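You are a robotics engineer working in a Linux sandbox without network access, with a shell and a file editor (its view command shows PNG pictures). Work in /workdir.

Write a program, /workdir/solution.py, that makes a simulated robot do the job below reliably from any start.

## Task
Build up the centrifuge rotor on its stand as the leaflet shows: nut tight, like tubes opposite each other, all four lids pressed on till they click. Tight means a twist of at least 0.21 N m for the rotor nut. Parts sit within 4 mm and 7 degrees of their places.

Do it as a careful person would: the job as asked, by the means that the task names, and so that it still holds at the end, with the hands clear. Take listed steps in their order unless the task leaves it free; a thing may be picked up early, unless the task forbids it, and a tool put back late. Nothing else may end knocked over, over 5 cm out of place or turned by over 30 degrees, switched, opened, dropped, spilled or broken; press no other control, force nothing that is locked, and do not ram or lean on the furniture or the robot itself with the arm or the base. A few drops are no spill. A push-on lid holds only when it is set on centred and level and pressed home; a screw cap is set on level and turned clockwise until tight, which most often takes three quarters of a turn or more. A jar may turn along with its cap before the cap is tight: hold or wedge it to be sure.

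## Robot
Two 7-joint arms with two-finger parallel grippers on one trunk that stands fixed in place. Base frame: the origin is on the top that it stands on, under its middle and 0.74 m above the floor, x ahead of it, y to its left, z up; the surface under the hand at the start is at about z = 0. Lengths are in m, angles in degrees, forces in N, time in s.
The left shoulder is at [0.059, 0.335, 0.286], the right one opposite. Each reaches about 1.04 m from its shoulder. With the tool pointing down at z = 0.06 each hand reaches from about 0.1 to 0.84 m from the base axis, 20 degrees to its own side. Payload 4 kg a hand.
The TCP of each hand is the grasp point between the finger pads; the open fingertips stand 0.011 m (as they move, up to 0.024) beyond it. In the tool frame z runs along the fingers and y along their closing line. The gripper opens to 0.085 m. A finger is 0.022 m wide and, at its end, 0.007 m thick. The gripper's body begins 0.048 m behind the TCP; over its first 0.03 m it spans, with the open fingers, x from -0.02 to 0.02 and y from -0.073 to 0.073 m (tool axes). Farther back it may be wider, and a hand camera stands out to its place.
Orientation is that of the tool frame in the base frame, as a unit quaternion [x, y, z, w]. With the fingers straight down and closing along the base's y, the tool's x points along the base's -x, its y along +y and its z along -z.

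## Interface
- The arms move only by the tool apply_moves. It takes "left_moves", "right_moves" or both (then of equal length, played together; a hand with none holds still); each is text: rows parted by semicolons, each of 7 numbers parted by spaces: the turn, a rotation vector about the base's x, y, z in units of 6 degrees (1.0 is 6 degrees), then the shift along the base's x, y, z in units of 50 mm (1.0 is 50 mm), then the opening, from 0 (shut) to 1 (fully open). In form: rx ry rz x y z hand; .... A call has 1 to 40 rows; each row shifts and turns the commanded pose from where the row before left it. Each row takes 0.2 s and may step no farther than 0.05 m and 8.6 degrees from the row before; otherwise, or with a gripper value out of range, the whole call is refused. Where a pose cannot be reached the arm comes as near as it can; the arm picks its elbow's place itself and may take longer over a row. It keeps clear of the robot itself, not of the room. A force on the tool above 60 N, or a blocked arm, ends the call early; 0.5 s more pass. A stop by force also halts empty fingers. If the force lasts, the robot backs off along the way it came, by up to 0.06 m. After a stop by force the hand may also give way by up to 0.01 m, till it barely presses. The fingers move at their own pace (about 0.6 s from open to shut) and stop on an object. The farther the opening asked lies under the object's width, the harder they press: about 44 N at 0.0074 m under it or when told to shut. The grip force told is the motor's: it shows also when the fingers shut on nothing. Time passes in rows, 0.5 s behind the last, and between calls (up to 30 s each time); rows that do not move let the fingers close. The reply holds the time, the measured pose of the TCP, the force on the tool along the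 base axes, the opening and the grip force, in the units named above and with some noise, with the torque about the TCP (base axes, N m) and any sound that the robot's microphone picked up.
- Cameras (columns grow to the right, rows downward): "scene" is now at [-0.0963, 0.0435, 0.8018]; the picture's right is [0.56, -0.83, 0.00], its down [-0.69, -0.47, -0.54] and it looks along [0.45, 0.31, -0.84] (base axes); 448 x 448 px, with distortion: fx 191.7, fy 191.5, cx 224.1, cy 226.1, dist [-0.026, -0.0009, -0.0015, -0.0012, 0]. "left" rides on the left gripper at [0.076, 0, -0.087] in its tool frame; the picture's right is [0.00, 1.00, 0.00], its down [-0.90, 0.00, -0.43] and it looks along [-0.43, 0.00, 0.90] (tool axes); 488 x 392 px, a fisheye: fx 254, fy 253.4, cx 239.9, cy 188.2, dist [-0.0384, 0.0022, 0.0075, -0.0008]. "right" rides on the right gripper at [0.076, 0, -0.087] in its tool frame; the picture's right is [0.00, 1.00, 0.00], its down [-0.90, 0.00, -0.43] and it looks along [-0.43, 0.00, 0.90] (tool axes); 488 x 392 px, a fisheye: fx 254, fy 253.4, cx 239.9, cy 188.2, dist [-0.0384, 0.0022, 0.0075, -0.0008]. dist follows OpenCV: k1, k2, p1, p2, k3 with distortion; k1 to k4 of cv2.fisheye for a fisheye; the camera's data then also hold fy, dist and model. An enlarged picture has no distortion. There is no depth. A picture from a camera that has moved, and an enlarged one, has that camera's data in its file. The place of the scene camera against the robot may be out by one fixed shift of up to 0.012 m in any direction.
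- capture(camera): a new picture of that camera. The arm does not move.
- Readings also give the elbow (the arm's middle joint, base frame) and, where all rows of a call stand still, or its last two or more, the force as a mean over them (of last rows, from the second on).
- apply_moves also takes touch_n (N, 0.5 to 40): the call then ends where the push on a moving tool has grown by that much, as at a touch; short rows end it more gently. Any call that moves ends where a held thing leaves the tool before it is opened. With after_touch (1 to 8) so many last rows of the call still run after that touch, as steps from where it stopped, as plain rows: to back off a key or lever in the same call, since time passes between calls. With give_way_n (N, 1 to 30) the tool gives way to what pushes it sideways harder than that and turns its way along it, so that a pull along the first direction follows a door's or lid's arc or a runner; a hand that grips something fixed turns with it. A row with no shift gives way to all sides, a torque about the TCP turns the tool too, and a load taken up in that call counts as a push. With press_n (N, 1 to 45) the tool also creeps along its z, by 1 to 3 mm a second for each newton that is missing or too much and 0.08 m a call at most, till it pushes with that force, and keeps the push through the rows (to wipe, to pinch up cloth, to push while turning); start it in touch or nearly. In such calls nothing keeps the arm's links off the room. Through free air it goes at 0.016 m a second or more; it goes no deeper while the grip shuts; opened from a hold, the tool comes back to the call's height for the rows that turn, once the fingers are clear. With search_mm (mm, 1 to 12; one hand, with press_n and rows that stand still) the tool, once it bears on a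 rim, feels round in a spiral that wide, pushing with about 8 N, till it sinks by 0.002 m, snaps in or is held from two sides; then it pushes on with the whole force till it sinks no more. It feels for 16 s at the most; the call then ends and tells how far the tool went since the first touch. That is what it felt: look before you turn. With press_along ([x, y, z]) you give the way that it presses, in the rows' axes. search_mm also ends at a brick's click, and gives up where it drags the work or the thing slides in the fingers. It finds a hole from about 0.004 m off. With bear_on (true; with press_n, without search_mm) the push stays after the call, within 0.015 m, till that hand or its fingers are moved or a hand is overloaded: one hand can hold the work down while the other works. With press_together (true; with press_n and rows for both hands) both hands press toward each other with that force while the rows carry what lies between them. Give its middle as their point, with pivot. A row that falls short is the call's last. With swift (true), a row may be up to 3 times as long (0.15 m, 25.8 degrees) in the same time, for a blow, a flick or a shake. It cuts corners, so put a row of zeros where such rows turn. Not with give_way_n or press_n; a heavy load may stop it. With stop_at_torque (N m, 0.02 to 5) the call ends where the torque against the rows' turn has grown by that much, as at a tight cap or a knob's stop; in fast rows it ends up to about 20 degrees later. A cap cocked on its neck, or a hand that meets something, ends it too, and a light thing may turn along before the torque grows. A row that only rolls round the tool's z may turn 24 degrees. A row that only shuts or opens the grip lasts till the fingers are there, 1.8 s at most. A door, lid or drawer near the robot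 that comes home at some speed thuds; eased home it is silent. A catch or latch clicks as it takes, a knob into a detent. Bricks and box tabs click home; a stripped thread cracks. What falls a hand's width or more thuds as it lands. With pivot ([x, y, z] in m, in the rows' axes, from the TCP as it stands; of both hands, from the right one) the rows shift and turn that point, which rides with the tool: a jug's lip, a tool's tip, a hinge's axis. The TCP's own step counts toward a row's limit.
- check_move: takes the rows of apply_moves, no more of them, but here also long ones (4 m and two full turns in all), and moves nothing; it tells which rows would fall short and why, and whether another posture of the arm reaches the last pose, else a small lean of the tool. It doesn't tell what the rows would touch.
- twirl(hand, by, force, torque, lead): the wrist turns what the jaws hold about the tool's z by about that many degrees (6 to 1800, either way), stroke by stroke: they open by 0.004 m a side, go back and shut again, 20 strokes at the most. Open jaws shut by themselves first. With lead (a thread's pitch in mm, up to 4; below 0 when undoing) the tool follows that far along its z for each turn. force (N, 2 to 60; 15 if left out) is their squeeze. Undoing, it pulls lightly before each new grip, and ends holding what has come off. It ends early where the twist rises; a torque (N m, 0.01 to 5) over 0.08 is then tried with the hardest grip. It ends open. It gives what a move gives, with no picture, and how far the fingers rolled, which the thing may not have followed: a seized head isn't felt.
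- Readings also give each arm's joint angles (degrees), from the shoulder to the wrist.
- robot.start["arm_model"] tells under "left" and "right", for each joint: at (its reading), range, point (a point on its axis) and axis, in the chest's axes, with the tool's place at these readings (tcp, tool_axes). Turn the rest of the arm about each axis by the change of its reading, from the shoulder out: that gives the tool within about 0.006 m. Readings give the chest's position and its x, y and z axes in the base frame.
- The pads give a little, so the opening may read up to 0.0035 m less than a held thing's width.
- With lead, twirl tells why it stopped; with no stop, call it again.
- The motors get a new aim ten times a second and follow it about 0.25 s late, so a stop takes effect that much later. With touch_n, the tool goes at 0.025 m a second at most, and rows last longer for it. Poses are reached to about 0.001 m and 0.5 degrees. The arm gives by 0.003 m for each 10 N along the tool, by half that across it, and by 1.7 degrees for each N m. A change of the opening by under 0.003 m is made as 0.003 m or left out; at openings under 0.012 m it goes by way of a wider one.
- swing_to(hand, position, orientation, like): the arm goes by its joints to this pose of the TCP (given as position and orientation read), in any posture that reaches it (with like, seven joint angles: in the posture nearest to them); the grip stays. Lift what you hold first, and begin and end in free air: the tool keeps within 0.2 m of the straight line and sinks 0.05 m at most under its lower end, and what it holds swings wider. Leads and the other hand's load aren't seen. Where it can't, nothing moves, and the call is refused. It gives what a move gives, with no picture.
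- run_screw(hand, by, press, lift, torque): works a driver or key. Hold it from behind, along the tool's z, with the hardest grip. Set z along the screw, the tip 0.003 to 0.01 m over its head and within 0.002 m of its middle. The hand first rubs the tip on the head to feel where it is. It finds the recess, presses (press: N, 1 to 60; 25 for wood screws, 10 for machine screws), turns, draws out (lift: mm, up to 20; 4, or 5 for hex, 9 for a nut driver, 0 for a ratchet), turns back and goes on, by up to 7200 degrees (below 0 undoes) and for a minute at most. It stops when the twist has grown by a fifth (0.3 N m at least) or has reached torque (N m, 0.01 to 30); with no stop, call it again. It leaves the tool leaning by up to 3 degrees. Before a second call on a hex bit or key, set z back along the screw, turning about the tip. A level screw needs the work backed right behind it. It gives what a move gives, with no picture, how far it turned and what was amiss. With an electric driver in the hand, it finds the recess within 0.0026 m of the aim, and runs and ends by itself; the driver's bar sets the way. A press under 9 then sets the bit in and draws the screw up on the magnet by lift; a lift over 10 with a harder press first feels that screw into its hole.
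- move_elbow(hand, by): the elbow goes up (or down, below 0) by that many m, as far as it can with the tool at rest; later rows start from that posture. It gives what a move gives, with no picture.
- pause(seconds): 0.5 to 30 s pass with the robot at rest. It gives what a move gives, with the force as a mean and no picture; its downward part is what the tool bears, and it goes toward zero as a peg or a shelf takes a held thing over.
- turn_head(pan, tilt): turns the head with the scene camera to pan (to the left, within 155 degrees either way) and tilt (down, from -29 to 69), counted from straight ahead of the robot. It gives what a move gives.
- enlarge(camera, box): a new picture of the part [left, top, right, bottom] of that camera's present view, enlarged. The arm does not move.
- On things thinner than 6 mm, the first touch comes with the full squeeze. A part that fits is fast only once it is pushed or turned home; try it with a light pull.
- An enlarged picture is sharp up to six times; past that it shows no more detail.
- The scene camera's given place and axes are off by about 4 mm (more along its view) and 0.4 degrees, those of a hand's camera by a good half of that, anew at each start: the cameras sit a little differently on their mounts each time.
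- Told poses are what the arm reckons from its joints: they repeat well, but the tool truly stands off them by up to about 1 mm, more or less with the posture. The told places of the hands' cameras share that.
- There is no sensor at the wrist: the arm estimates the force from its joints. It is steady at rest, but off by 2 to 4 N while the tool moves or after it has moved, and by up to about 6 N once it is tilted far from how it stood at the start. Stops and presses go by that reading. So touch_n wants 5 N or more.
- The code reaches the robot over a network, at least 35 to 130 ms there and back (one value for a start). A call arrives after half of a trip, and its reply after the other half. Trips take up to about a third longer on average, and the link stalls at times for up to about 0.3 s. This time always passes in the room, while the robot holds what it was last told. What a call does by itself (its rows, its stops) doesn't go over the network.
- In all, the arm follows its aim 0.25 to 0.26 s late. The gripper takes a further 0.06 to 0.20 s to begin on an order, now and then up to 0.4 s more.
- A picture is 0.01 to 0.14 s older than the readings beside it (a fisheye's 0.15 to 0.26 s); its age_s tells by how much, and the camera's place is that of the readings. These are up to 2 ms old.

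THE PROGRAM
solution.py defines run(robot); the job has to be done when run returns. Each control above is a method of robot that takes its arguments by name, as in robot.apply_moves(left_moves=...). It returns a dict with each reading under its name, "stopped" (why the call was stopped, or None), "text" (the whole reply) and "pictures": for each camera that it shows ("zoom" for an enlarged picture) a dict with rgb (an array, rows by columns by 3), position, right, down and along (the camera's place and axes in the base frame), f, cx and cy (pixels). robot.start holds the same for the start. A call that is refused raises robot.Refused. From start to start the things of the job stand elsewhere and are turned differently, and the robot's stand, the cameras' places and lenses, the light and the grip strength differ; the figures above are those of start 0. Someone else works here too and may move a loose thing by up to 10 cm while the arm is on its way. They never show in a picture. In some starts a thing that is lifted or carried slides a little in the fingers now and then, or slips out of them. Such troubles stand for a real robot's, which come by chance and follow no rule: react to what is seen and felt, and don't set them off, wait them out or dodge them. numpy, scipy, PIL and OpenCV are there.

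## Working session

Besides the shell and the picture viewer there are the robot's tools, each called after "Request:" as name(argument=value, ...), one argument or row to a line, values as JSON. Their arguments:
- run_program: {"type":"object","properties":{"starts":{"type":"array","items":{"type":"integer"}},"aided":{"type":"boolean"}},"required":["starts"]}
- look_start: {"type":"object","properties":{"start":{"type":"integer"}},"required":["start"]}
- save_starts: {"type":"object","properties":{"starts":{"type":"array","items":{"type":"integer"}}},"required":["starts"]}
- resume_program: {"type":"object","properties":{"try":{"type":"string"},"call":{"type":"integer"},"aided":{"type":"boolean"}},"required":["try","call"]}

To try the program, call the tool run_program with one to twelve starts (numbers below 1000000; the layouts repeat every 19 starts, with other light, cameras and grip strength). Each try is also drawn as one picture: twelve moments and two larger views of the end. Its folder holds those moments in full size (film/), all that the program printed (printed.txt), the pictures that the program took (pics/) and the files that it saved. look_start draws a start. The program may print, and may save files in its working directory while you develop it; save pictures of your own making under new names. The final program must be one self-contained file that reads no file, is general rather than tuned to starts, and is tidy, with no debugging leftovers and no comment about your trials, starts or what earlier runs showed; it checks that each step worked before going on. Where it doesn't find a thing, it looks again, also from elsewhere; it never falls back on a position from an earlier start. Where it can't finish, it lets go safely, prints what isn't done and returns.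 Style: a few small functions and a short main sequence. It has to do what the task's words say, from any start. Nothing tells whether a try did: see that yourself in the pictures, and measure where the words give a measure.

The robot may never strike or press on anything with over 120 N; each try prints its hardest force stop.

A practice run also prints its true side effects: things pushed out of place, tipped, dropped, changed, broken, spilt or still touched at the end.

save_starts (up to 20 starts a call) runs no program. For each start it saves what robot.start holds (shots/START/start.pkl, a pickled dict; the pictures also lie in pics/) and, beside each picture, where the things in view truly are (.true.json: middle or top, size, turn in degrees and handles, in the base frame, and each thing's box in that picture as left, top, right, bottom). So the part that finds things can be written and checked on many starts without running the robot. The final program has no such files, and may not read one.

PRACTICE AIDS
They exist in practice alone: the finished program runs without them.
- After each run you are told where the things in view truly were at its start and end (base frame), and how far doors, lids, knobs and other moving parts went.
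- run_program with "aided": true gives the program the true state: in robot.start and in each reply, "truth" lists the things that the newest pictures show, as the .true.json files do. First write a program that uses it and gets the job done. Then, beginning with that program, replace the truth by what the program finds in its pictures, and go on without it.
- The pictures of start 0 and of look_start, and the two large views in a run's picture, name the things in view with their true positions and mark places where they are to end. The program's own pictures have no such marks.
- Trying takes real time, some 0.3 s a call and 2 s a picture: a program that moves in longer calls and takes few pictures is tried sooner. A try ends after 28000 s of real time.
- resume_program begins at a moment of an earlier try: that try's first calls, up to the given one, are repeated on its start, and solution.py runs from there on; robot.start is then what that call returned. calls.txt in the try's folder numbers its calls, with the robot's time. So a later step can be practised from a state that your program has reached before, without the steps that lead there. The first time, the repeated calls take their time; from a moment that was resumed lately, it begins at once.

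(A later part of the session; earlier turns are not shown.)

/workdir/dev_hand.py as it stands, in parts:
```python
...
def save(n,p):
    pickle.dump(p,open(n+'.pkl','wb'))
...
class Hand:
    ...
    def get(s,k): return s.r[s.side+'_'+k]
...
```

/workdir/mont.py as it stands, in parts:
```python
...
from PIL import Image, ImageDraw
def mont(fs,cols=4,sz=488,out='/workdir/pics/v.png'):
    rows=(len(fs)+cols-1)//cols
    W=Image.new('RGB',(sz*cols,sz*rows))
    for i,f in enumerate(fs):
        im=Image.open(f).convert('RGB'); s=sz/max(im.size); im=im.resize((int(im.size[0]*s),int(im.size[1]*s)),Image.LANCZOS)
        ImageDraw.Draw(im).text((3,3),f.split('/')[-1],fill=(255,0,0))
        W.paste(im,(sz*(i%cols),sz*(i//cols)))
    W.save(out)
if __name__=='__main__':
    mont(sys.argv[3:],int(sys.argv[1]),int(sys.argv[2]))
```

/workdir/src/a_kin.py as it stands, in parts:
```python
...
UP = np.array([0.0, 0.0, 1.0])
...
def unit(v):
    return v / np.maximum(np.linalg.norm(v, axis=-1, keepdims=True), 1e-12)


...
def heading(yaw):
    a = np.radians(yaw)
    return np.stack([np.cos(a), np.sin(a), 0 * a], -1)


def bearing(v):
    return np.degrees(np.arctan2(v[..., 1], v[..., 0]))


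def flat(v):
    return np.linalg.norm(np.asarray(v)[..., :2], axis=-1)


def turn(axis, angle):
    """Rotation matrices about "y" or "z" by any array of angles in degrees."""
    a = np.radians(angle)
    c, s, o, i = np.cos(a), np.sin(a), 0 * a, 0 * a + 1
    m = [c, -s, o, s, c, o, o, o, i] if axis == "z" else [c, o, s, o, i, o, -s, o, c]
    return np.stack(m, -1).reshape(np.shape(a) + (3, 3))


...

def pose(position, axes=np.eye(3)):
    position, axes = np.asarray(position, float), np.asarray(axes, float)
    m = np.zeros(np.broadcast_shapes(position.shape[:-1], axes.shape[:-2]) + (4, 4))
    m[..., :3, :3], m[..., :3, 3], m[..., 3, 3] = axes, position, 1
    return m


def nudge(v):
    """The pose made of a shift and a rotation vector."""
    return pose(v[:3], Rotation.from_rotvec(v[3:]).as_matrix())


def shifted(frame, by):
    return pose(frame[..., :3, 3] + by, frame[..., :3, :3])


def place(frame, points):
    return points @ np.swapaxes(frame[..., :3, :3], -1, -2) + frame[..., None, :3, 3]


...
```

```bash
cd /workdir; cut -c1-260 runs/007_start0/log.txt | sed -E 's/ p=.* g=[0-9.]+//' | tail -n +9 | head -62
```

```text
swing c=0.1 dq=[-1.  0. -2. -0.  2. -0. -1.] t=17.0 dt=7.0 err [0.3 0.4 0.3] [ 0.32 -0.04  0.21] 
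line t=18.2 dt=0.8 err [-0.4  0.   0. ] [-0.39  0.13 -0.11] 
shot t=18.2 dt=0.5 err [-0.4  0.   0. ] [-0.39  0.13 -0.11] ['4.78 times; it has an f, cx and cy of its own']
swing c=0.0 dq=[ 0. -0.  1. -0. -1.  0.  1.] t=25.2 dt=3.3 err [ 0.1  0.1 -0.1] [-0.34 -0.04 -0.05] 
shot t=25.2 dt=0.6 err [ 0.1  0.1 -0.1] [-0.34 -0.04 -0.05] ['4.81 times; it has an f, cx and cy of its own']
swing c=0.1 dq=[ 0. -0.  0.  0. -0. -0.  0.] t=32.0 dt=3.6 err [ 0.2 -0.3 -0.3] [ 0.06 -0.15 -0.03] 
shot t=32.0 dt=0.7 err [ 0.2 -0.3 -0.3] [ 0.06 -0.15 -0.03] ['4.79 times; it has an f, cx and cy of its own']
swing c=0.1 dq=[ 1. -0.  2.  0. -1. -0.  1.] t=34.2 dt=1.2 err [ 0.  -0.4  0.6] [ 0.06 -0.15 -0.18] 
shot t=34.2 dt=0.5 err [ 0.  -0.4  0.6] [ 0.06 -0.15 -0.18] ['5.72 times; it has an f, cx and cy of its own']
swing c=0.0 dq=[-0.  0. -0. -0.  0.  0.  0.] t=41.1 dt=3.6 err [-0.1 -0.2  0.1] [ 0.1   0.13 -0.07] 
shot t=41.1 dt=0.6 err [-0.1 -0.2  0.1] [ 0.1   0.13 -0.07] ['5.72 times; it has an f, cx and cy of its own']
swing c=0.1 dq=[-1.  0. -1.  0.  0. -0. -0.] t=47.9 dt=3.3 err [-0.3  0.  -0.2] [-0.09 -0.07 -0.11] 
shot t=47.9 dt=0.6 err [-0.3  0.  -0.2] [-0.09 -0.07 -0.11] ['5.72 times; it has an f, cx and cy of its own']
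swing c=0.2 dq=[-1.  0. -1. -0.  0. -0.  0.] t=49.4 dt=0.7 err [-0.1  0.2 -0.7] [-0.25 -0.05 -0.11] 
shot t=49.4 dt=0.5 err [-0.1  0.2 -0.7] [-0.25 -0.05 -0.11] ['4.40 times; it has an f, cx and cy of its own']
swing c=0.0 dq=[ 1. -0.  1.  0. -0. -0.  1.] t=56.6 dt=3.6 err [-0.4 -0.   0.5] [ 0.14 -0.21 -0.07] 
shot t=56.6 dt=0.6 err [-0.4 -0.   0.5] [ 0.14 -0.21 -0.07] ['4.41 times; it has an f, cx and cy of its own']
swing c=0.2 dq=[ 0.  0.  1. -0. -1.  0.  1.] t=63.9 dt=3.8 err [-0.1 -0.2 -0.1] [ 0.04  0.11 -0.03] 
shot t=63.9 dt=0.6 err [-0.1 -0.2 -0.1] [ 0.04  0.11 -0.03] ['4.41 times; it has an f, cx and cy of its own']
pause t=65.6 dt=0.8 err [-0.2 -0.1  0.1] [ 0.04  0.11 -0.03] 
line t=66.4 dt=0.4 err [-0.2 -0.1  0.1] [ 0.04  0.11 -0.03] 
line t=67.1 dt=0.4 err [0.7 0.6 0.2] [ 0.04  0.11 -0.03] 
line t=68.5 dt=0.7 err [-1.  -0.2 -0.2] [-0.11 -0.57 -0.03] 
line t=69.7 dt=0.7 err [ 0.6 -0.2 -0. ] [ 0.04  0.11 -0.03] 
pause t=70.8 dt=0.7 err [ 0.4 -0.3 -0.1] [ 0.04  0.11 -0.03] 
line t=71.5 dt=0.4 err [ 0.3  0.3 -0. ] [ 0.04  0.11 -0.03] 
pause t=72.6 dt=0.5 err [ 0.3  0.2 -0. ] [ 0.04  0.11 -0.03] 
line t=73.3 dt=0.4 err [-0.2  0.4 -0. ] [ 0.04  0.11 -0.03] 
pause t=74.4 dt=0.5 err [-0.2  0.3 -0. ] [ 0.04  0.11 -0.03] 
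line t=75.2 dt=0.4 err [-0.2 -0.8 -0. ] [ 0.04  0.11 -0.03] 
pause t=76.3 dt=0.7 err [-0.2 -0.6 -0. ] [ 0.04  0.11 -0.03] 
line t=77.0 dt=0.4 err [ 0.6  0.4 -0.5] [-0.26 -0.02  0.23] 
pause t=78.1 dt=0.5 err [ 0.7  0.3 -0.6] [-0.26 -0.02  0.23] 
line t=79.1 dt=0.5 err [-0.6  0.   0.2] [-0.15 -0.06  0.23] 
pause t=80.2 dt=0.5 err [-0.8 -0.4  0.7] [ 0.02 -0.26  0.08] 
swing c=0.1 dq=[ 0. -0.  1.  0. -0. -0.  1.] t=83.5 dt=1.6 err [ 0.  -0.2 -0.2] [ 0.    0.   -0.27] 
swing c=0.0 dq=[ 1. -0.  2. -0. -1.  0.  1.] t=85.7 dt=1.1 err [0.1 0.3 1.3] [-0.1  -0.06 -0.11] 
swing c=0.1 dq=[ 1. -0.  2.  0. -1. -0.  1.] t=89.1 dt=1.6 err [ 0.1  0.  -0.1] [ 0.    0.   -0.02] 
swing c=0.0 dq=[ 2.  0.  3.  0. -1.  0.  2.] t=90.8 dt=0.9 err [ 0.3  0.8 -0.3] [-0.16  0.02 -0.02] 
swing c=0.1 dq=[ 1.  0.  2.  0. -1.  0.  1.] t=92.5 dt=0.8 err [ 0.3 -0.1 -0.8] [ 0.08  0.08 -0.13] 
swing c=0.0 dq=[ 1. -0.  2.  0. -1.  0.  1.] t=94.2 dt=0.8 err [0.  0.5 0.2] [ 0.08 -0.08 -0.13] 
swing c=0.1 dq=[ 2. -0.  3.  0. -1.  0.  1.] t=96.0 dt=0.9 err [-0.3  0.   0.2] [-0.16 -0.03  0.  ] 
swing c=0.0 dq=[ 2.  0.  2. -0. -1.  0.  1.] t=97.7 dt=0.8 err [0.2 0.5 0. ] [-0.19  0.13  0.  ] 
swing c=0.1 dq=[-1.  0. -1. -0.  1.  0. -1.] t=100.0 dt=1.1 err [ 0.6 -0.3 -1. ] [-0.08  0.08  0.05] 
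swing c=0.0 dq=[-0. -0. -0. -0.  0.  0. -0.] t=102.2 dt=1.0 err [ 0.1 -1.   1. ] [-0.16 -0.    0.05] 
swing c=0.0 dq=[-0.  0. -0. -0.  0.  0. -0.] t=107.1 dt=2.3 err [-0.3  0.8  0. ] [0.09 0.13 0.26] 
swing c=0.2 dq=[ 0. -0.  2.  0. -2.  0.  0.] t=113.4 dt=3.1 err [-0.1 -0.4  0.6] [0.   0.   0.07] 
swing c=0.1 dq=[-2. -0. -2. -0.  0.  0. -0.] t=117.8 dt=2.4 err [-0.4  0.2  0.6] [-0.05  0.1   0.  ] 
swing c=0.0 dq=[ 1.  0.  2. -0. -1.  0.  1.] t=119.4 dt=0.8 err [ 0.4  0.5 -0.1] [-0.1   0.21  0.  ] 
swing c=0.1 dq=[ 1. -0.  2. -0. -0.  0.  1.] t=121.0 dt=1.0 err [0.1 0.2 0.8] [ 0.16 -0.04 -0.29] 
swing c=0.0 dq=[ 1.  0.  2. -0. -1.  0.  1.] t=122.8 dt=0.9 err [ 0.2  0.1 -0.3] [ 0.04  0.16 -0.29] 
```

```bash
cd /workdir; cat > pm.py <<'E'
import sys,pickle,cv2,numpy as np
def tile(ims,cols,sz,out='/workdir/pics/v.png',names=None):
    o=[]
    for i,im in enumerate(ims):
        s=sz/max(im.shape[:2]); im=cv2.resize(im,None,fx=s,fy=s,interpolation=cv2.INTER_AREA if s<1 else cv2.INTER_CUBIC)[:sz,:sz]
        t=np.zeros((sz,sz,3),np.uint8); t[:im.shape[0],:im.shape[1]]=im
        if names: cv2.putText(t,names[i],(3,14),0,.45,(0,0,255),1)
        o.append(t)
    while len(o)%cols: o.append(np.zeros((sz,sz,3),np.uint8))
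    cv2.imwrite(out,np.vstack([np.hstack(o[i:i+cols]) for i in range(0,len(o),cols)]))
def load(f):
    return cv2.imread(f) if f.endswith(('png','jpg')) else np.ascontiguousarray(pickle.load(open(f,'rb'))['rgb'][...,::-1])
if __name__=='__main__':
    fs=sys.argv[3:]
    tile([load(f) for f in fs],int(sys.argv[1]),int(sys.argv[2]),names=[f.split('/')[-1][:-4] for f in fs])
E
cd runs/007_start0; python3 ../../pm.py 5 380 {cal0,cal3,cal6,stand0,stand1,plate0,plate1,bucket0,bucket1,nut0,nut1,lid0,lid1,green0,green1,wide0,wide1,narrow0,narrow1,bucket20}.pkl
```

```text
(no output)
```

View /workdir/pics/v.png

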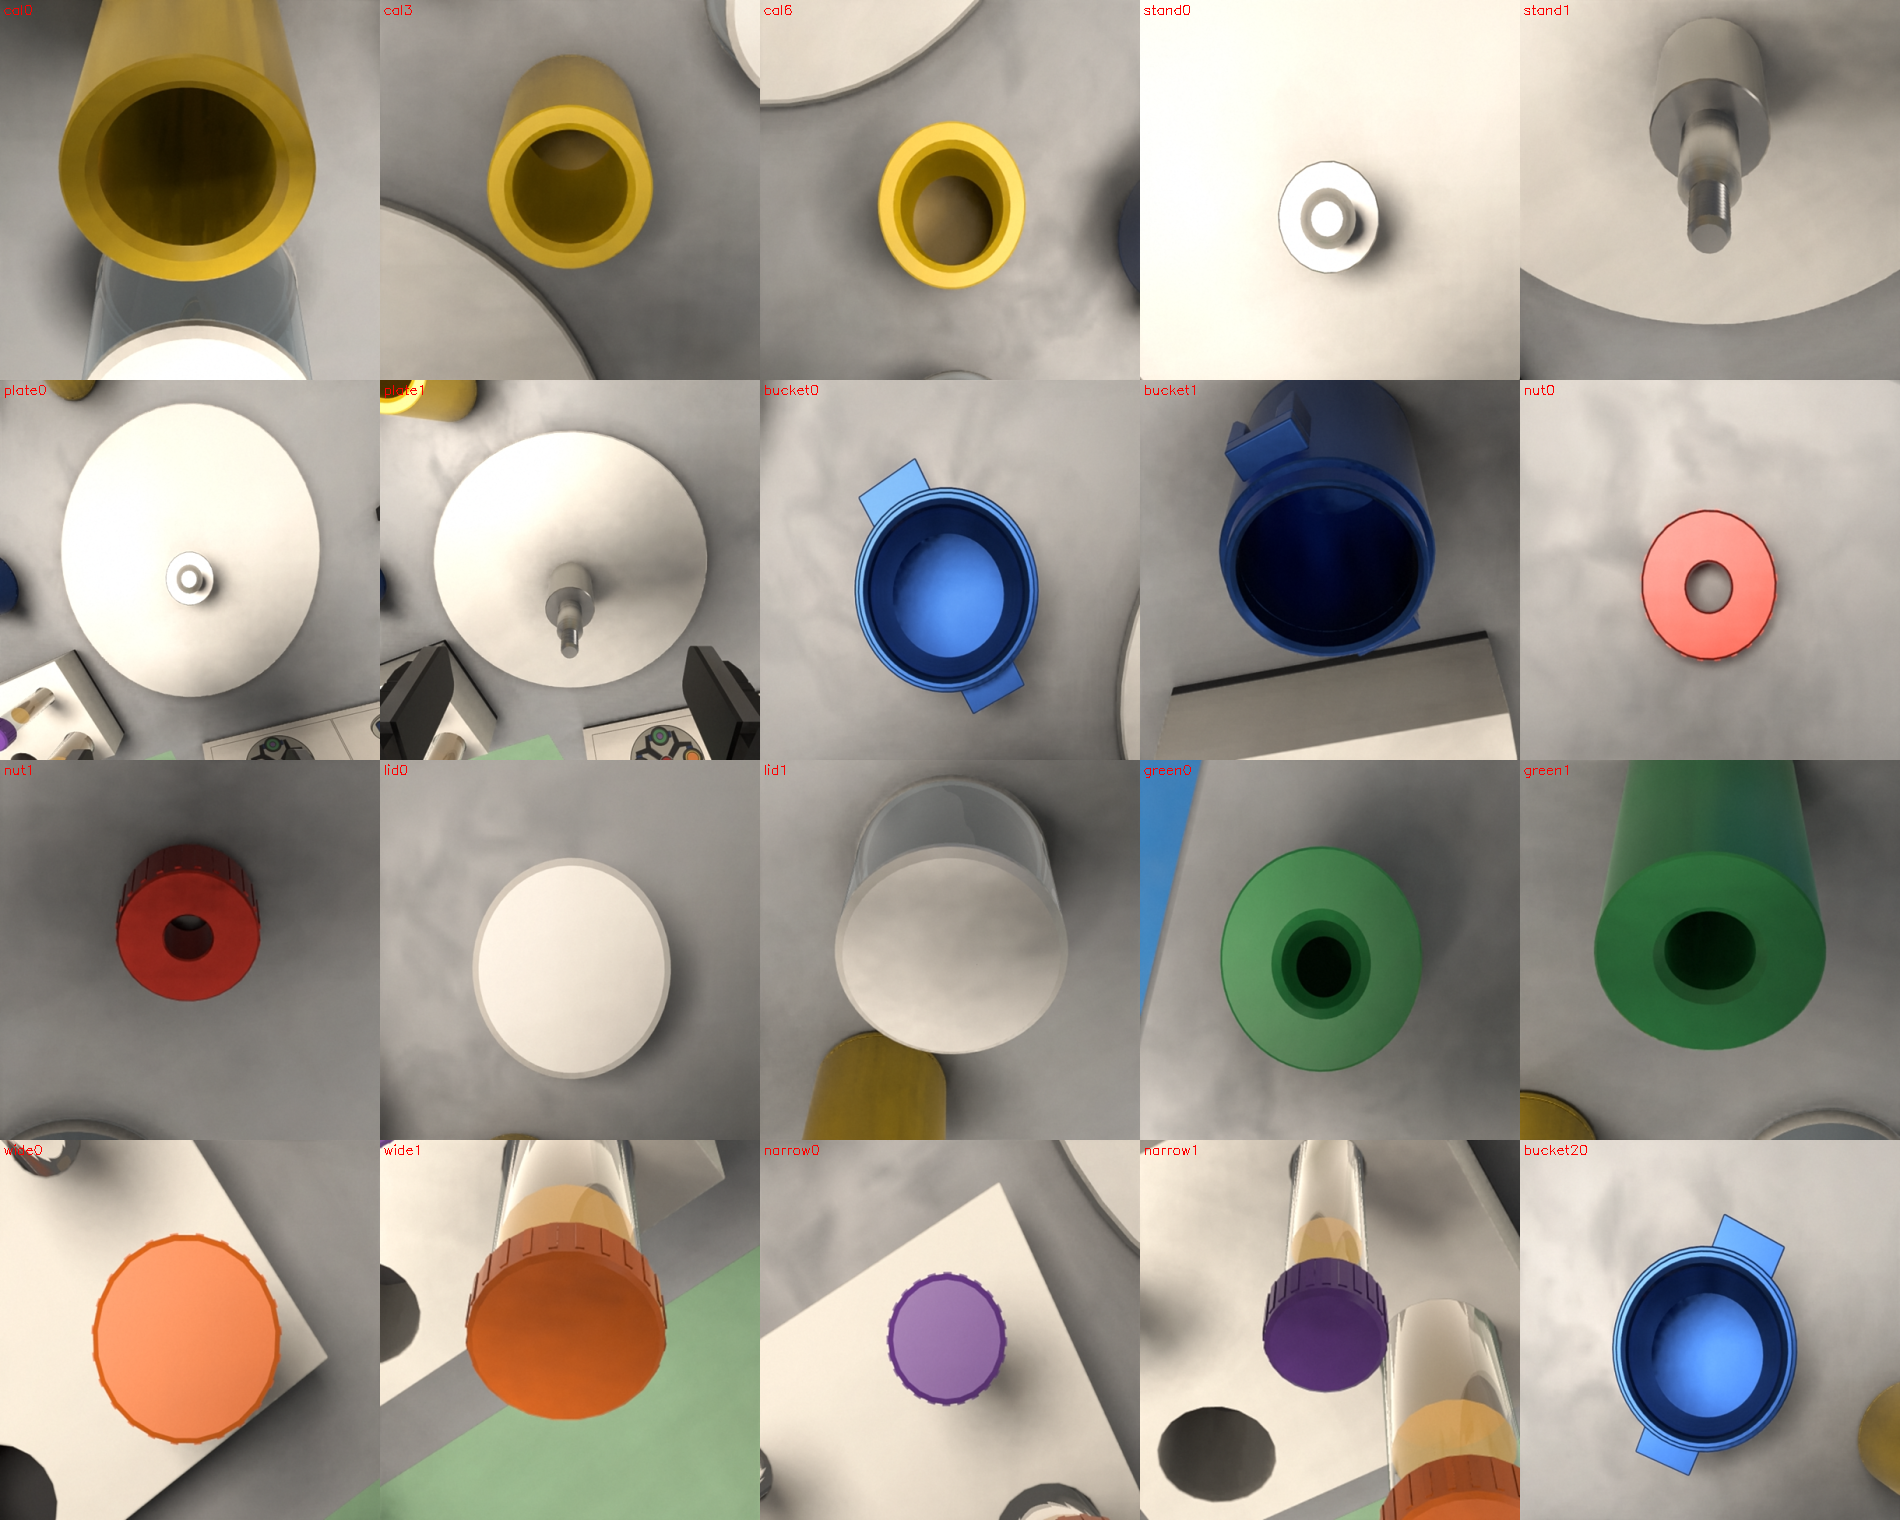

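```bash
cd /workdir; cat > src/b_pic.py <<'E'
# ---------------------------------------------------------------- pictures


class Picture:
    def __init__(self, data, correction=np.eye(4)):
        self.data, self.rgb = data, data["rgb"]
        axes = np.stack([data["right"], data["down"], data["along"]], -1)
        self.told = pose(data["position"], Rotation.from_matrix(axes).as_matrix())
        self.camera = self.told @ correction

    @property
    def eye(self):
        return self.camera[:3, 3]

    def project(self, points):
        data, p = self.data, (points - self.eye) @ self.camera[:3, :3]
        xy = p[..., :2] / np.maximum(p[..., 2:], 1e-3)
        if data.get("model") == "fisheye":
            angle = np.arctan(flat(xy))[..., None]
            xy = unit(xy) * angle * np.polyval([*data["dist"][3::-1], 1], angle**2)
        elif "dist" in data:
            k1, k2, p1, p2, k3 = data["dist"]
            r2 = np.minimum(flat(xy)[..., None] ** 2, 4)
            xy = xy * (np.polyval([k3, k2, k1, 1], r2) + 2 * (xy @ [p2, p1])[..., None]) + r2 * [p2, p1]
        return xy * [data["f"], data.get("fy", data["f"])] + [data["cx"], data["cy"]]

    def shows(self, pixels, margin=3):
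        return ((pixels > margin) & (pixels < np.array(self.rgb.shape[1::-1]) - 1 - margin)).all(-1)

    def gradients(self, blur):
        smooth = cv2.GaussianBlur(np.sqrt(self.rgb.astype(np.float32) + 4) * 16, (0, 0), blur)
        return [cv2.Sobel(smooth, -1, *order, scale=blur / 8) for order in ((1, 0), (0, 1))]


def sample(image, pixels):
    grid = pixels.reshape(len(pixels), -1, 2).astype(np.float32)
    return cv2.remap(image, grid, None, cv2.INTER_LINEAR).reshape(pixels.shape[:-1] + image.shape[2:])


def edge_strength(gradients, pixels, normals):
    """How clearly an edge runs through each pixel square to its normal, from 0 to 1."""
    gx, gy = (sample(g, pixels) for g in gradients)
    nx, ny = normals[:, None, :1], normals[:, None, 1:]
    across = np.linalg.norm(gx * nx + gy * ny, axis=-1)
    along = np.linalg.norm(gx * ny - gy * nx, axis=-1)
    return across**2 / ((across + 2 * along + 4) * (across + along + 1))


def image_normals(picture, points, tangents):
    pixels = picture.project(points)
    return pixels, unit(picture.project(points + 1e-4 * tangents) - pixels)[:, ::-1] * [1, -1]


def edge_matches(picture, gradients, frame, edges, reach):
    """The model's edge points, their normals, and the nearest picture edge on each with its weight."""
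    points, tangents = edges
    pixels, normals = image_normals(picture, place(frame, points), tangents @ frame[:3, :3].T)
    steps = np.arange(-2 * reach, 2 * reach + 0.1, 0.5)
    strength = edge_strength(gradients, pixels[:, None] + steps[:, None] * normals[:, None], normals)
    before, middle, after = strength[:, :-2], strength[:, 1:-1], strength[:, 2:]
    merit = middle * (middle >= before) * (middle > after) * np.exp(-0.5 * (steps[1:-1] / reach) ** 2)
    best = np.arange(len(points)), merit.argmax(1)
    bow = np.minimum(before[best] - 2 * middle[best] + after[best], -1e-6)
    offset = steps[1:-1][best[1]] + np.clip(0.25 * (before[best] - after[best]) / bow, -0.25, 0.25)
    return points, normals, pixels + offset[:, None] * normals, merit[best] * picture.shows(pixels)


def misfit(picture, frame, matches):
    points, normals, found, _ = matches
    return ((picture.project(place(frame, points)) - found) * normals).sum(-1)

E
cat > dims.py <<'E'
exec(open('src/a_kin.py').read()+open('src/b_pic.py').read())
import pickle
from pm import tile
def L(f,c=np.eye(4)): return Picture(pickle.load(open(f,'rb')),c)
def ring(r,z,n=120):
    h=heading(np.linspace(0,360,n,endpoint=False)); return h*r+UP*z,np.cross(UP,h)
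def overlay(pic,pts,s=2,gamma=1):
    im=cv2.resize((255*(pic.rgb[...,::-1]/255)**gamma).astype(np.uint8),None,fx=s,fy=s,interpolation=cv2.INTER_CUBIC)
    for u in (pic.project(pts)+.5)*s-.5:
        if abs(u).max()<5000: cv2.circle(im,(int(round(u[0])),int(round(u[1]))),1,(0,0,255),-1)
    return im
if __name__=='__main__':
    pics=[L(f'runs/007_start0/cal{k}.pkl') for k in range(9)]
    print(np.round([np.r_[(m:=np.linalg.inv(p.data['tool'])@p.told)[:3,3],Rotation.from_matrix(m[:3,:3]).as_euler('yxz',degrees=True)] for p in pics],4).mean(0))
    ms=[]
    rings=[(.0152,.086),(.0172,.088)]
    E=[np.vstack(x) for x in zip(*[ring(*r) for r in rings])]
    for p in pics:
        F=pose([.562,.469,0]); g=p.gradients(3)
        px,n=image_normals(p,place(F,E[0][:120]),E[1][:120])
        sh=np.stack(np.meshgrid(np.arange(-60,61,2),np.arange(-60,61,2)),-1).reshape(-1,2)
        best=sh[edge_strength(g,px[:,None]+sh,n).mean(0).argmax()]
        v=least_squares(lambda v:p.project(place(shifted(F,np.r_[v,0]),E[0][:120])).mean(0)-px.mean(0)-best,[0,0]).x
        F=shifted(F,np.r_[v,0]); g=p.gradients(1.2)
        for reach in (5,3,2,2):
            m=edge_matches(p,g,F,(E[0][:120],E[1][:120]),reach)
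            r=least_squares(lambda v:misfit(p,shifted(F,v),m)*m[3],[0,0,0],loss='soft_l1',f_scale=.3); F=shifted(F,r.x)
        print(np.round(F[:3,3]*1000,2),m[3].mean().round(2),r.fun.std().round(2)); ms.append(m)
    def res(v,idx):
        out=[]
        for k in idx:
            p,m=pics[k],ms[k]
            p.camera=p.told@nudge(v[:6]); pts=m[0]*[1+v[8],1+v[8],1]
            out.append(misfit(p,pose([v[6],v[7],0]),(pts,*m[1:]))*m[3]/p.data['f']*np.linalg.norm(p.eye-[.562,.469,.088])/.0002/7)
        return np.r_[np.concatenate(out),v[:3]/.004,v[3:6]/.005,v[8]/.05]
    for idx in (range(9),[0,1,2,6,7,8],[0,1,2,3,4,5],[0,2,4,6,8]):
        r=least_squares(res,[0]*6+[.562,.469,0],args=(idx,),x_scale=1e-3); print(np.round(r.x[:3]*1000,2),np.round(np.degrees(r.x[3:6]),3),r.x[6:].round(4),r.cost)
        if len(idx)==9: np.save('corr0.npy',nudge(r.x[:6]))
E
python3 dims.py
```

```text
[ 7.57777778e-02  1.11111111e-05 -8.66777778e-02 -9.44444444e-03
 -2.55063444e+01  9.00505111e+01]
[562.83 468.6   -4.56] 0.72 0.28
[562.22 470.16  -4.58] 0.76 0.27
[560.93 468.73  -4.54] 0.71 0.23
[560.67 469.35  -6.52] 0.77 0.23
[563.31 469.84  -5.95] 0.78 0.28
[561.86 467.94  -5.79] 0.78 0.28
[562.72 467.43  -5.05] 0.75 0.19
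[563.98 470.63  -5.5 ] 0.74 0.22
[559.73 470.08  -4.64] 0.76 0.29
[ 1.79  1.57 -2.43] [-0.3   -0.293  0.201] [ 0.562   0.4692 -0.0082] 10.66290194868559
[ 0.94  2.04 -1.58] [-0.135  0.007  0.01 ] [ 0.5621  0.4693 -0.0112] 5.2058520348416994
[ 1.4   2.01 -0.62] [-0.16  -0.17  -0.081] [ 0.562   0.4691 -0.0167] 3.7376594303151345
[ 2.3   1.66 -2.5 ] [-0.279 -0.433  0.294] [ 0.5621  0.4694 -0.0071] 5.887781826635241
```

```bash
cd /workdir; cat > dims2.py <<'E'
from dims import *
C=np.load('corr0.npy')
def vis(pic,F,pts,inner,prof,top):
    eye=place(np.linalg.inv(F),pic.eye[None])[0]
    z=pts[:,2:]+(top-pts[:,2:])*np.array([.02,.05,.1,.2,.35,.5,.75,1])
    r=flat(pts[:,None]+(eye-pts)[:,None]*((z-pts[:,2:])/(eye[2]-pts[:,2:]))[...,None])
    lim=np.interp(z,[p[1] for p in prof],[p[0] for p in prof])
    return ((r<=lim+1e-4) if inner else (r>=lim-1e-4)).all(1)
K={
'yellow':(['007_start0/cal%d'%k for k in (0,1,2,3,6)]+['005_start0/ad2'],[.562,.469],[(21.5,.5),(21.5,87.5),(21,88)],[(15.1,0),(15.1,86),(17.1,88)]),
'green':(['007_start0/green0','007_start0/green1','005_start0/ad1'],[.713,.568],[(21.5,.5),(21.5,87.5),(21,88)],[(8.6,0),(8.6,86),(10.6,88)]),
'bucket':(['007_start0/bucket0','007_start0/bucket1','007_start0/bucket20','007_start0/bucket21','003_start0/d_buckettop','003_start0/d_bucket'],None,[(27,1),(27,71),(26,72),(25,72),(25,79.3),(24.3,80)],[(22.2,4),(22.2,78.8),(23.4,80)]),
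'nut':(['007_start0/nut0','007_start0/nut1','003_start0/e_nut'],[.337,.562],[(16,.5),(16,17.5),(15.5,18)],[(5.5,0),(5.5,18)]),
'lid':(['007_start0/lid0','007_start0/lid1','005_start0/lid'],[.581,.548],[(28,0),(28,58),(26,60)],[]),
'wide':(['007_start0/wide0','007_start0/wide1'],[.429,.217,.005],[(17,105),(17,114),(16,115)],[]),
'narrow':(['007_start0/narrow0','007_start0/narrow1'],[.429,.273,.005],[(10.5,105),(10.5,114),(9.5,115)],[]),
}
import sys
ims=[]
for k in sys.argv[1:]:
    fs,xy,outer,inner=K[k]
    rings=np.array(outer+inner)/1000; top=rings[:,1].max(); no=len(outer)
    pics=[L('runs/'+f+'.pkl',C) for f in fs]
    Fs=[]
    def edges(p,F,rings):
        out=[]
        for j,rg in enumerate(rings):
            P,T=ring(*rg); v=vis(p,F,P,j>=no,rings[no:] if j>=no else rings[:no],top)
            out.append((P[v],T[v],np.full(v.sum(),j)))
        return [np.concatenate(x) for x in zip(*out)]
    for f,p in zip(fs,pics):
        c=xy or ([.272,.175] if 'd_' in f else [.476,.496] if 'bucket2' in f else [.416,.378])
        if 'ad2' in f: c=[.751,.441]
        F=pose((c+[0])[:3]); g=p.gradients(2); P,T,J=edges(p,F,rings)
        px,n=image_normals(p,place(F,P),T)
        sh=np.stack(np.meshgrid(np.arange(-20,21,1),np.arange(-20,21,1)),-1).reshape(-1,2)
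        best=sh[edge_strength(g,px[:,None]+sh,n).mean(0).argmax()]
        v=least_squares(lambda v:p.project(place(shifted(F,np.r_[v,0]),P)).mean(0)-px.mean(0)-best,[0,0]).x
        Fs.append(shifted(F,np.r_[v,0]))
    G=[p.gradients(1.0) for p in pics]; r0=rings.copy(); z0=Fs[0][2,3]
    for reach in (3,3,2,2,1.5,1.5):
        ms=[];Js=[]
        for p,g,F in zip(pics,G,Fs):
            P,T,J=edges(p,F,rings); ms.append(edge_matches(p,g,F,(P,T),reach)); Js.append(J)
        def res(v):
            rg=rings+v[:rings.size].reshape(-1,2); d=v[rings.size:].reshape(-1,3); out=[]
            for p,m,J,F,dd in zip(pics,ms,Js,Fs,d):
                P=unit(m[0]*[1,1,0])*rg[J,:1]+UP*rg[J,1:]
                out.append(misfit(p,shifted(F,dd),(P,*m[1:]))*m[3]); out.append([(F[2,3]+dd[2]-z0)/.0005])
            out.append(((rg-r0)/np.where(r0==top,1e-5,.001)).ravel())
            return np.concatenate(out)
        v=least_squares(res,np.zeros(rings.size+3*len(pics)),x_scale=1e-4,loss='soft_l1',f_scale=.3).x
        rings=rings+v[:rings.size].reshape(-1,2); Fs=[shifted(F,d) for F,d in zip(Fs,v[rings.size:].reshape(-1,3))]
    print(k,np.round(rings*1000,2).tolist()); print('   ',[np.round(F[:3,3]*1000,1).tolist() for F in Fs])
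    print('   ',[[round(float(m[3][J==j].mean()),2) if (J==j).any() else 0 for j in range(len(rings))] for m,J in zip(ms,Js)])
    for p,F in list(zip(pics,Fs))[:2]: ims.append(overlay(p,place(F,edges(p,F,rings)[0]),gamma=.7)[100:-100,100:-100])
tile(ims,3,640)
E
python3 dims2.py yellow green nut wide narrow; python3 dims2.py bucket lid wide
```

```text
yellow [[21.46, 0.53], [21.55, 87.53], [21.54, 87.67], [15.18, 3.49], [15.07, 86.05], [17.11, 88.03]]
    [[562.0, 469.2, 0.1], [562.1, 469.2, 0.1], [561.9, 469.1, 0.1], [561.8, 468.8, -0.4], [562.3, 469.6, 0.3], [749.6, 440.3, -0.9]]
    [[0.0, 0.66, 0.65, 0, 0.7, 0.52], [0.0, 0.6, 0.59, 0, 0.75, 0.64], [0.0, 0.6, 0.6, 0, 0.69, 0.47], [0.48, 0.68, 0.67, 0.5, 0.75, 0.68], [0, 0.7, 0.7, 0.66, 0.73, 0.76], [0, 0.73, 0.73, 0.68, 0.72, 0.71]]
green [[21.57, 0.49], [21.57, 87.33], [21.02, 88.0], [8.61, 1.87], [8.56, 85.95], [10.6, 88.0]]
    [[713.7, 568.9, -0.1], [713.7, 567.9, -0.0], [713.4, 568.0, 0.1]]
    [[0, 0.68, 0.49, 0.74, 0.67, 0.72], [0.03, 0.61, 0.37, 0, 0.75, 0.4], [0, 0.68, 0.45, 0.61, 0.71, 0.7]]
nut [[16.19, 0.99], [16.01, 17.66], [15.44, 18.0], [5.55, 1.0], [5.81, 18.0]]
    [[337.6, 561.7, 0.0], [336.9, 562.0, -0.5], [338.5, 562.2, 0.2]]
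    [[0, 0.67, 0.77, 0.69, 0.82], [0.42, 0.56, 0.49, 0.55, 0.65], [0.36, 0.65, 0.74, 0.16, 0.78]]
wide [[16.85, 102.78], [16.9, 113.74], [16.0, 115.0]]
    [[429.8, 216.7, 5.1], [429.0, 216.9, 4.8]]
    [[0, 0.55, 0.71], [0.56, 0.59, 0.37]]
narrow [[10.64, 103.34], [10.43, 113.7], [9.53, 115.0]]
    [[429.6, 272.9, 4.7], [429.1, 272.6, 5.8]]
    [[0, 0.46, 0.71], [0.57, 0.54, 0.34]]
bucket [[27.02, 0.09], [27.07, 71.56], [26.1, 70.73], [24.93, 72.63], [24.88, 79.33], [24.28, 80.0], [22.27, 3.55], [22.19, 78.65], [23.36, 80.0]]
    [[416.2, 378.2, 0.3], [415.9, 378.5, -0.3], [475.8, 496.7, 0.8], [475.9, 496.0, 0.1], [271.6, 175.3, 0.0], [272.0, 175.8, -0.5]]
    [[0, 0.73, 0.64, 0, 0.66, 0.78, 0.67, 0.59, 0.83], [0.23, 0.54, 0.27, 0.56, 0.47, 0.41, 0.3, 0.68, 0.57], [0, 0.75, 0.66, 0, 0.67, 0.78, 0.67, 0.59, 0.83], [0.23, 0.62, 0.24, 0.51, 0.5, 0.47, 0.33, 0.72, 0.47], [0, 0.69, 0.39, 0, 0.61, 0.77, 0.59, 0.52, 0.8], [0.55, 0.34, 0.35, 0.41, 0.52, 0.58, 0, 0.68, 0.47]]
lid [[28.18, -0.29], [28.07, 57.79], [26.05, 60.0]]
    [[582.4, 547.4, 0.1], [581.8, 547.7, 0.3], [581.3, 548.3, -0.2]]
    [[0, 0.66, 0.65], [0.33, 0.58, 0.31], [0.32, 0.75, 0.5]]
wide [[16.85, 102.78], [16.9, 113.74], [16.0, 115.0]]
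    [[429.8, 216.7, 5.1], [429.0, 216.9, 4.8]]
    [[0, 0.55, 0.71], [0.56, 0.59, 0.37]]
```

View /workdir/pics/v.png

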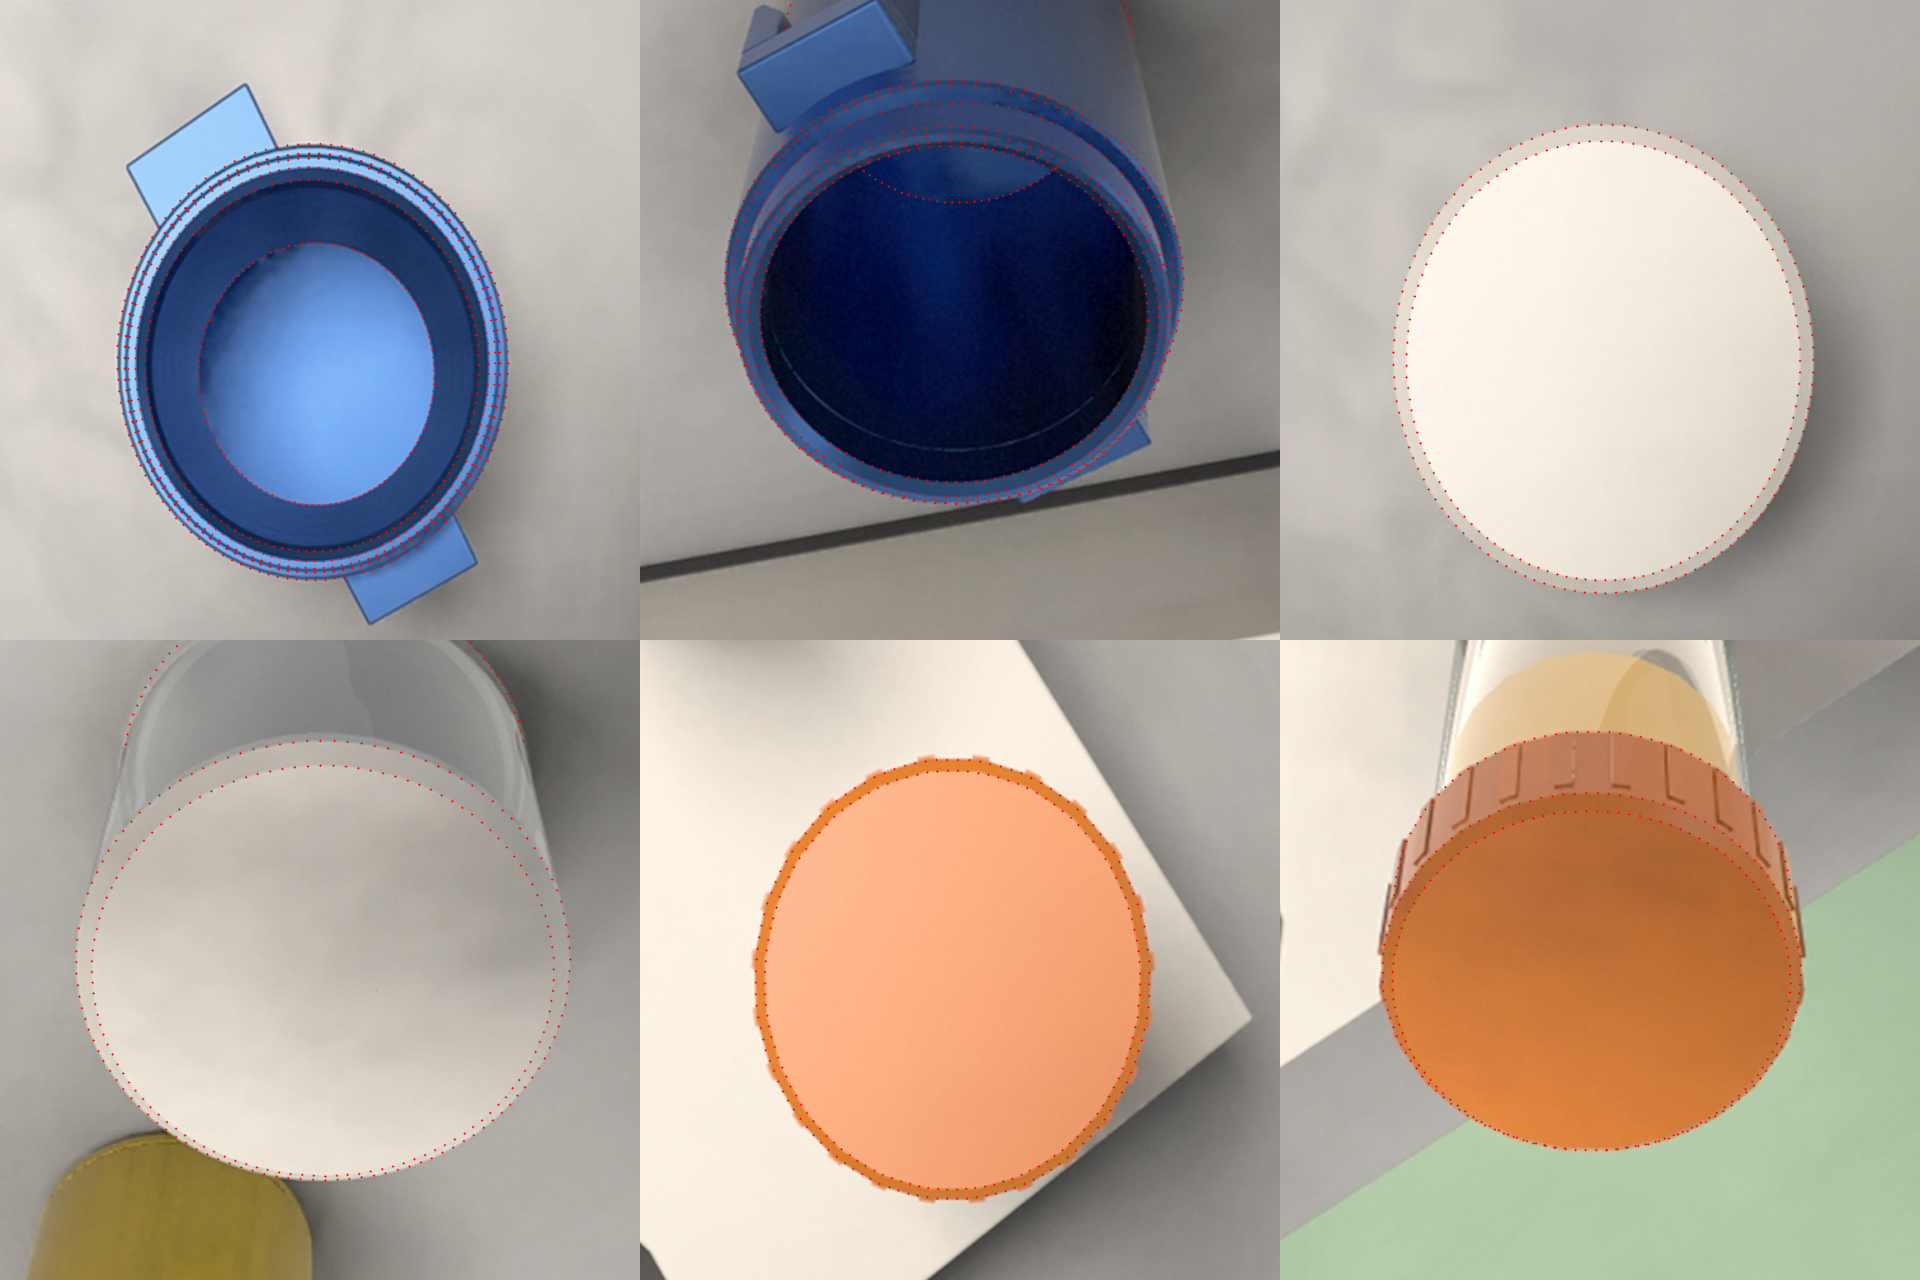

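```bash
cd /workdir; cat > dims3.py <<'E'
from dims import *
C=np.load('corr0.npy')
def seg(a,b,n=12):
    a,b=np.array(a,float),np.array(b,float); t=np.linspace(.1,.9,n)[:,None]
    return a+(b-a)*t,np.tile(unit(b-a),(n,1))
def cat(es): return [np.concatenate(x) for x in zip(*es)]
def sym(e,n):
    P,T=e; P=np.r_[P,P*[1,-1,1]];T=np.r_[T,T*[1,-1,1]]
    return cat([(P@turn('z',360/n*k).T,T@turn('z',360/n*k).T) for k in range(n)])
def yoke(v):
    zt,yi,x0,x1,y1,c,w,hub,bore,px,pz,py,pr=v
    d=w/np.sqrt(2)
    es=[seg([x0,yi,zt],[x1,yi,zt]),seg([x1,yi,zt],[x1,y1,zt],5),seg([x1,y1,zt],[c,c,zt]),seg([.018+d,.018-d,zt],[yi+2*d,yi,zt]),seg([px-pr,py,pz],[px+pr,py,pz],0)]
    return cat([sym(cat(es),4),ring(hub,.034,60),ring(bore,.034,40)])
def lug(v):
    y,x,z,zb=v
    es=[seg([.0255,y,z],[x,y,z],8),seg([x,0,z],[x,y,z],8)]
    return cat([sym(cat(es),2),ring(.0222,.0787,60),ring(.0234,.08,60)])
def stand(v):
    return cat([ring(v[0],v[1],150),ring(v[2],v[3],60),ring(v[4],.112,30)])
def fit(model,v0,fs,poses,show=None):
    pics=[L('runs/'+f+'.pkl',C) for f in fs]; G=[p.gradients(1.2) for p in pics]; v=np.array(v0)/1000
    Fs=[pose(p[:3],turn('z',p[3])) for p in poses]; n=len(v)
    for reach in (6,4,3,3,2,2,1.5):
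        ms=[edge_matches(p,g,F,model(v),reach) for p,g,F in zip(pics,G,Fs)]
        def res(x):
            P=model(v+x[:n])[0]; d=x[n:].reshape(-1,4)
            return np.concatenate([misfit(p,F@nudge(np.r_[dd[:3],0,0,dd[3]]),(P,*m[1:]))*m[3] for p,m,F,dd in zip(pics,ms,Fs,d)]+[x[:n]/.003,[(F[2,3]+dd[2])/.0003 for F,dd in zip(Fs,d)]])
        x=least_squares(res,np.zeros(n+4*len(pics)),x_scale=1e-4,loss='cauchy',f_scale=.5).x
        v=v+x[:n]; Fs=[F@nudge(np.r_[dd[:3],0,0,dd[3]]) for F,dd in zip(Fs,x[n:].reshape(-1,4))]
    print(np.round(v*1000,2).tolist(),[np.round(np.r_[F[:3,3]*1000,bearing(F[:3,0])],1).tolist() for F in Fs])
    return [overlay(p,place(F,np.r_[model(v)[0],show if show is not None else np.zeros((0,3))]),gamma=.7) for p,F in zip(pics,Fs)]
pin=sym(cat([(np.array([[.078+.004*np.cos(a),.028,.012+.004*np.sin(a)] for a in np.linspace(0,6.28,12)]),np.zeros((12,3)))]),4)[0]
ims=fit(yoke,[18,35.5,49,87,44,51,19,20,9,78,12,28,4],['005_start0/yoke1','005_start0/yoke2','005_start0/yoke3'],[[.838,.263,0,-175.]]*3,pin)
ims+=fit(lug,[9.5,34.5,66,50],['007_start0/bucket0','007_start0/bucket1','003_start0/d_bucket','003_start0/d_buckettop'],[[.416,.378,0,107.]]*2+[[.272,.175,0,-60.]]*2)[2:3]
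sh=cat([ring(r,z,30) for r,z in((.008,.06),(.008,.09),(.005,.094),(.017,.008))])[0]
ims+=fit(stand,[110,8,17,60,4],['007_start0/plate0','007_start0/plate1','007_start0/stand0','007_start0/stand1','003_start0/b_stand'],[[.587,.311,0,0.]]*5,sh)[3:]
tile(ims,3,640)
E
python3 dims3.py
```

```text
[15.99, 36.31, 48.8, 86.92, 45.85, 51.83, 17.23, 19.85, 8.44, 78.0, 12.0, 28.0, 4.0] [[837.6, 264.4, 0.0, -174.7], [847.3, 263.4, -4.5, -174.8], [837.9, 264.6, -1.3, -174.8]]
[9.35, 34.22, 65.74, 50.0] [[416.2, 378.2, -0.1, 107.2], [415.9, 378.5, -0.3, 106.8], [272.4, 176.1, 0.1, -59.9], [271.6, 175.3, -0.4, -60.3]]
[112.76, 9.38, 17.19, 60.62, 4.04] [[587.4, 311.4, 0.0, -27.3], [586.7, 310.5, 0.0, -24.4], [587.3, 310.7, 0.0, 3.6], [586.9, 310.1, 0.0, 23.7], [587.4, 311.0, -0.1, 6.3]]
```

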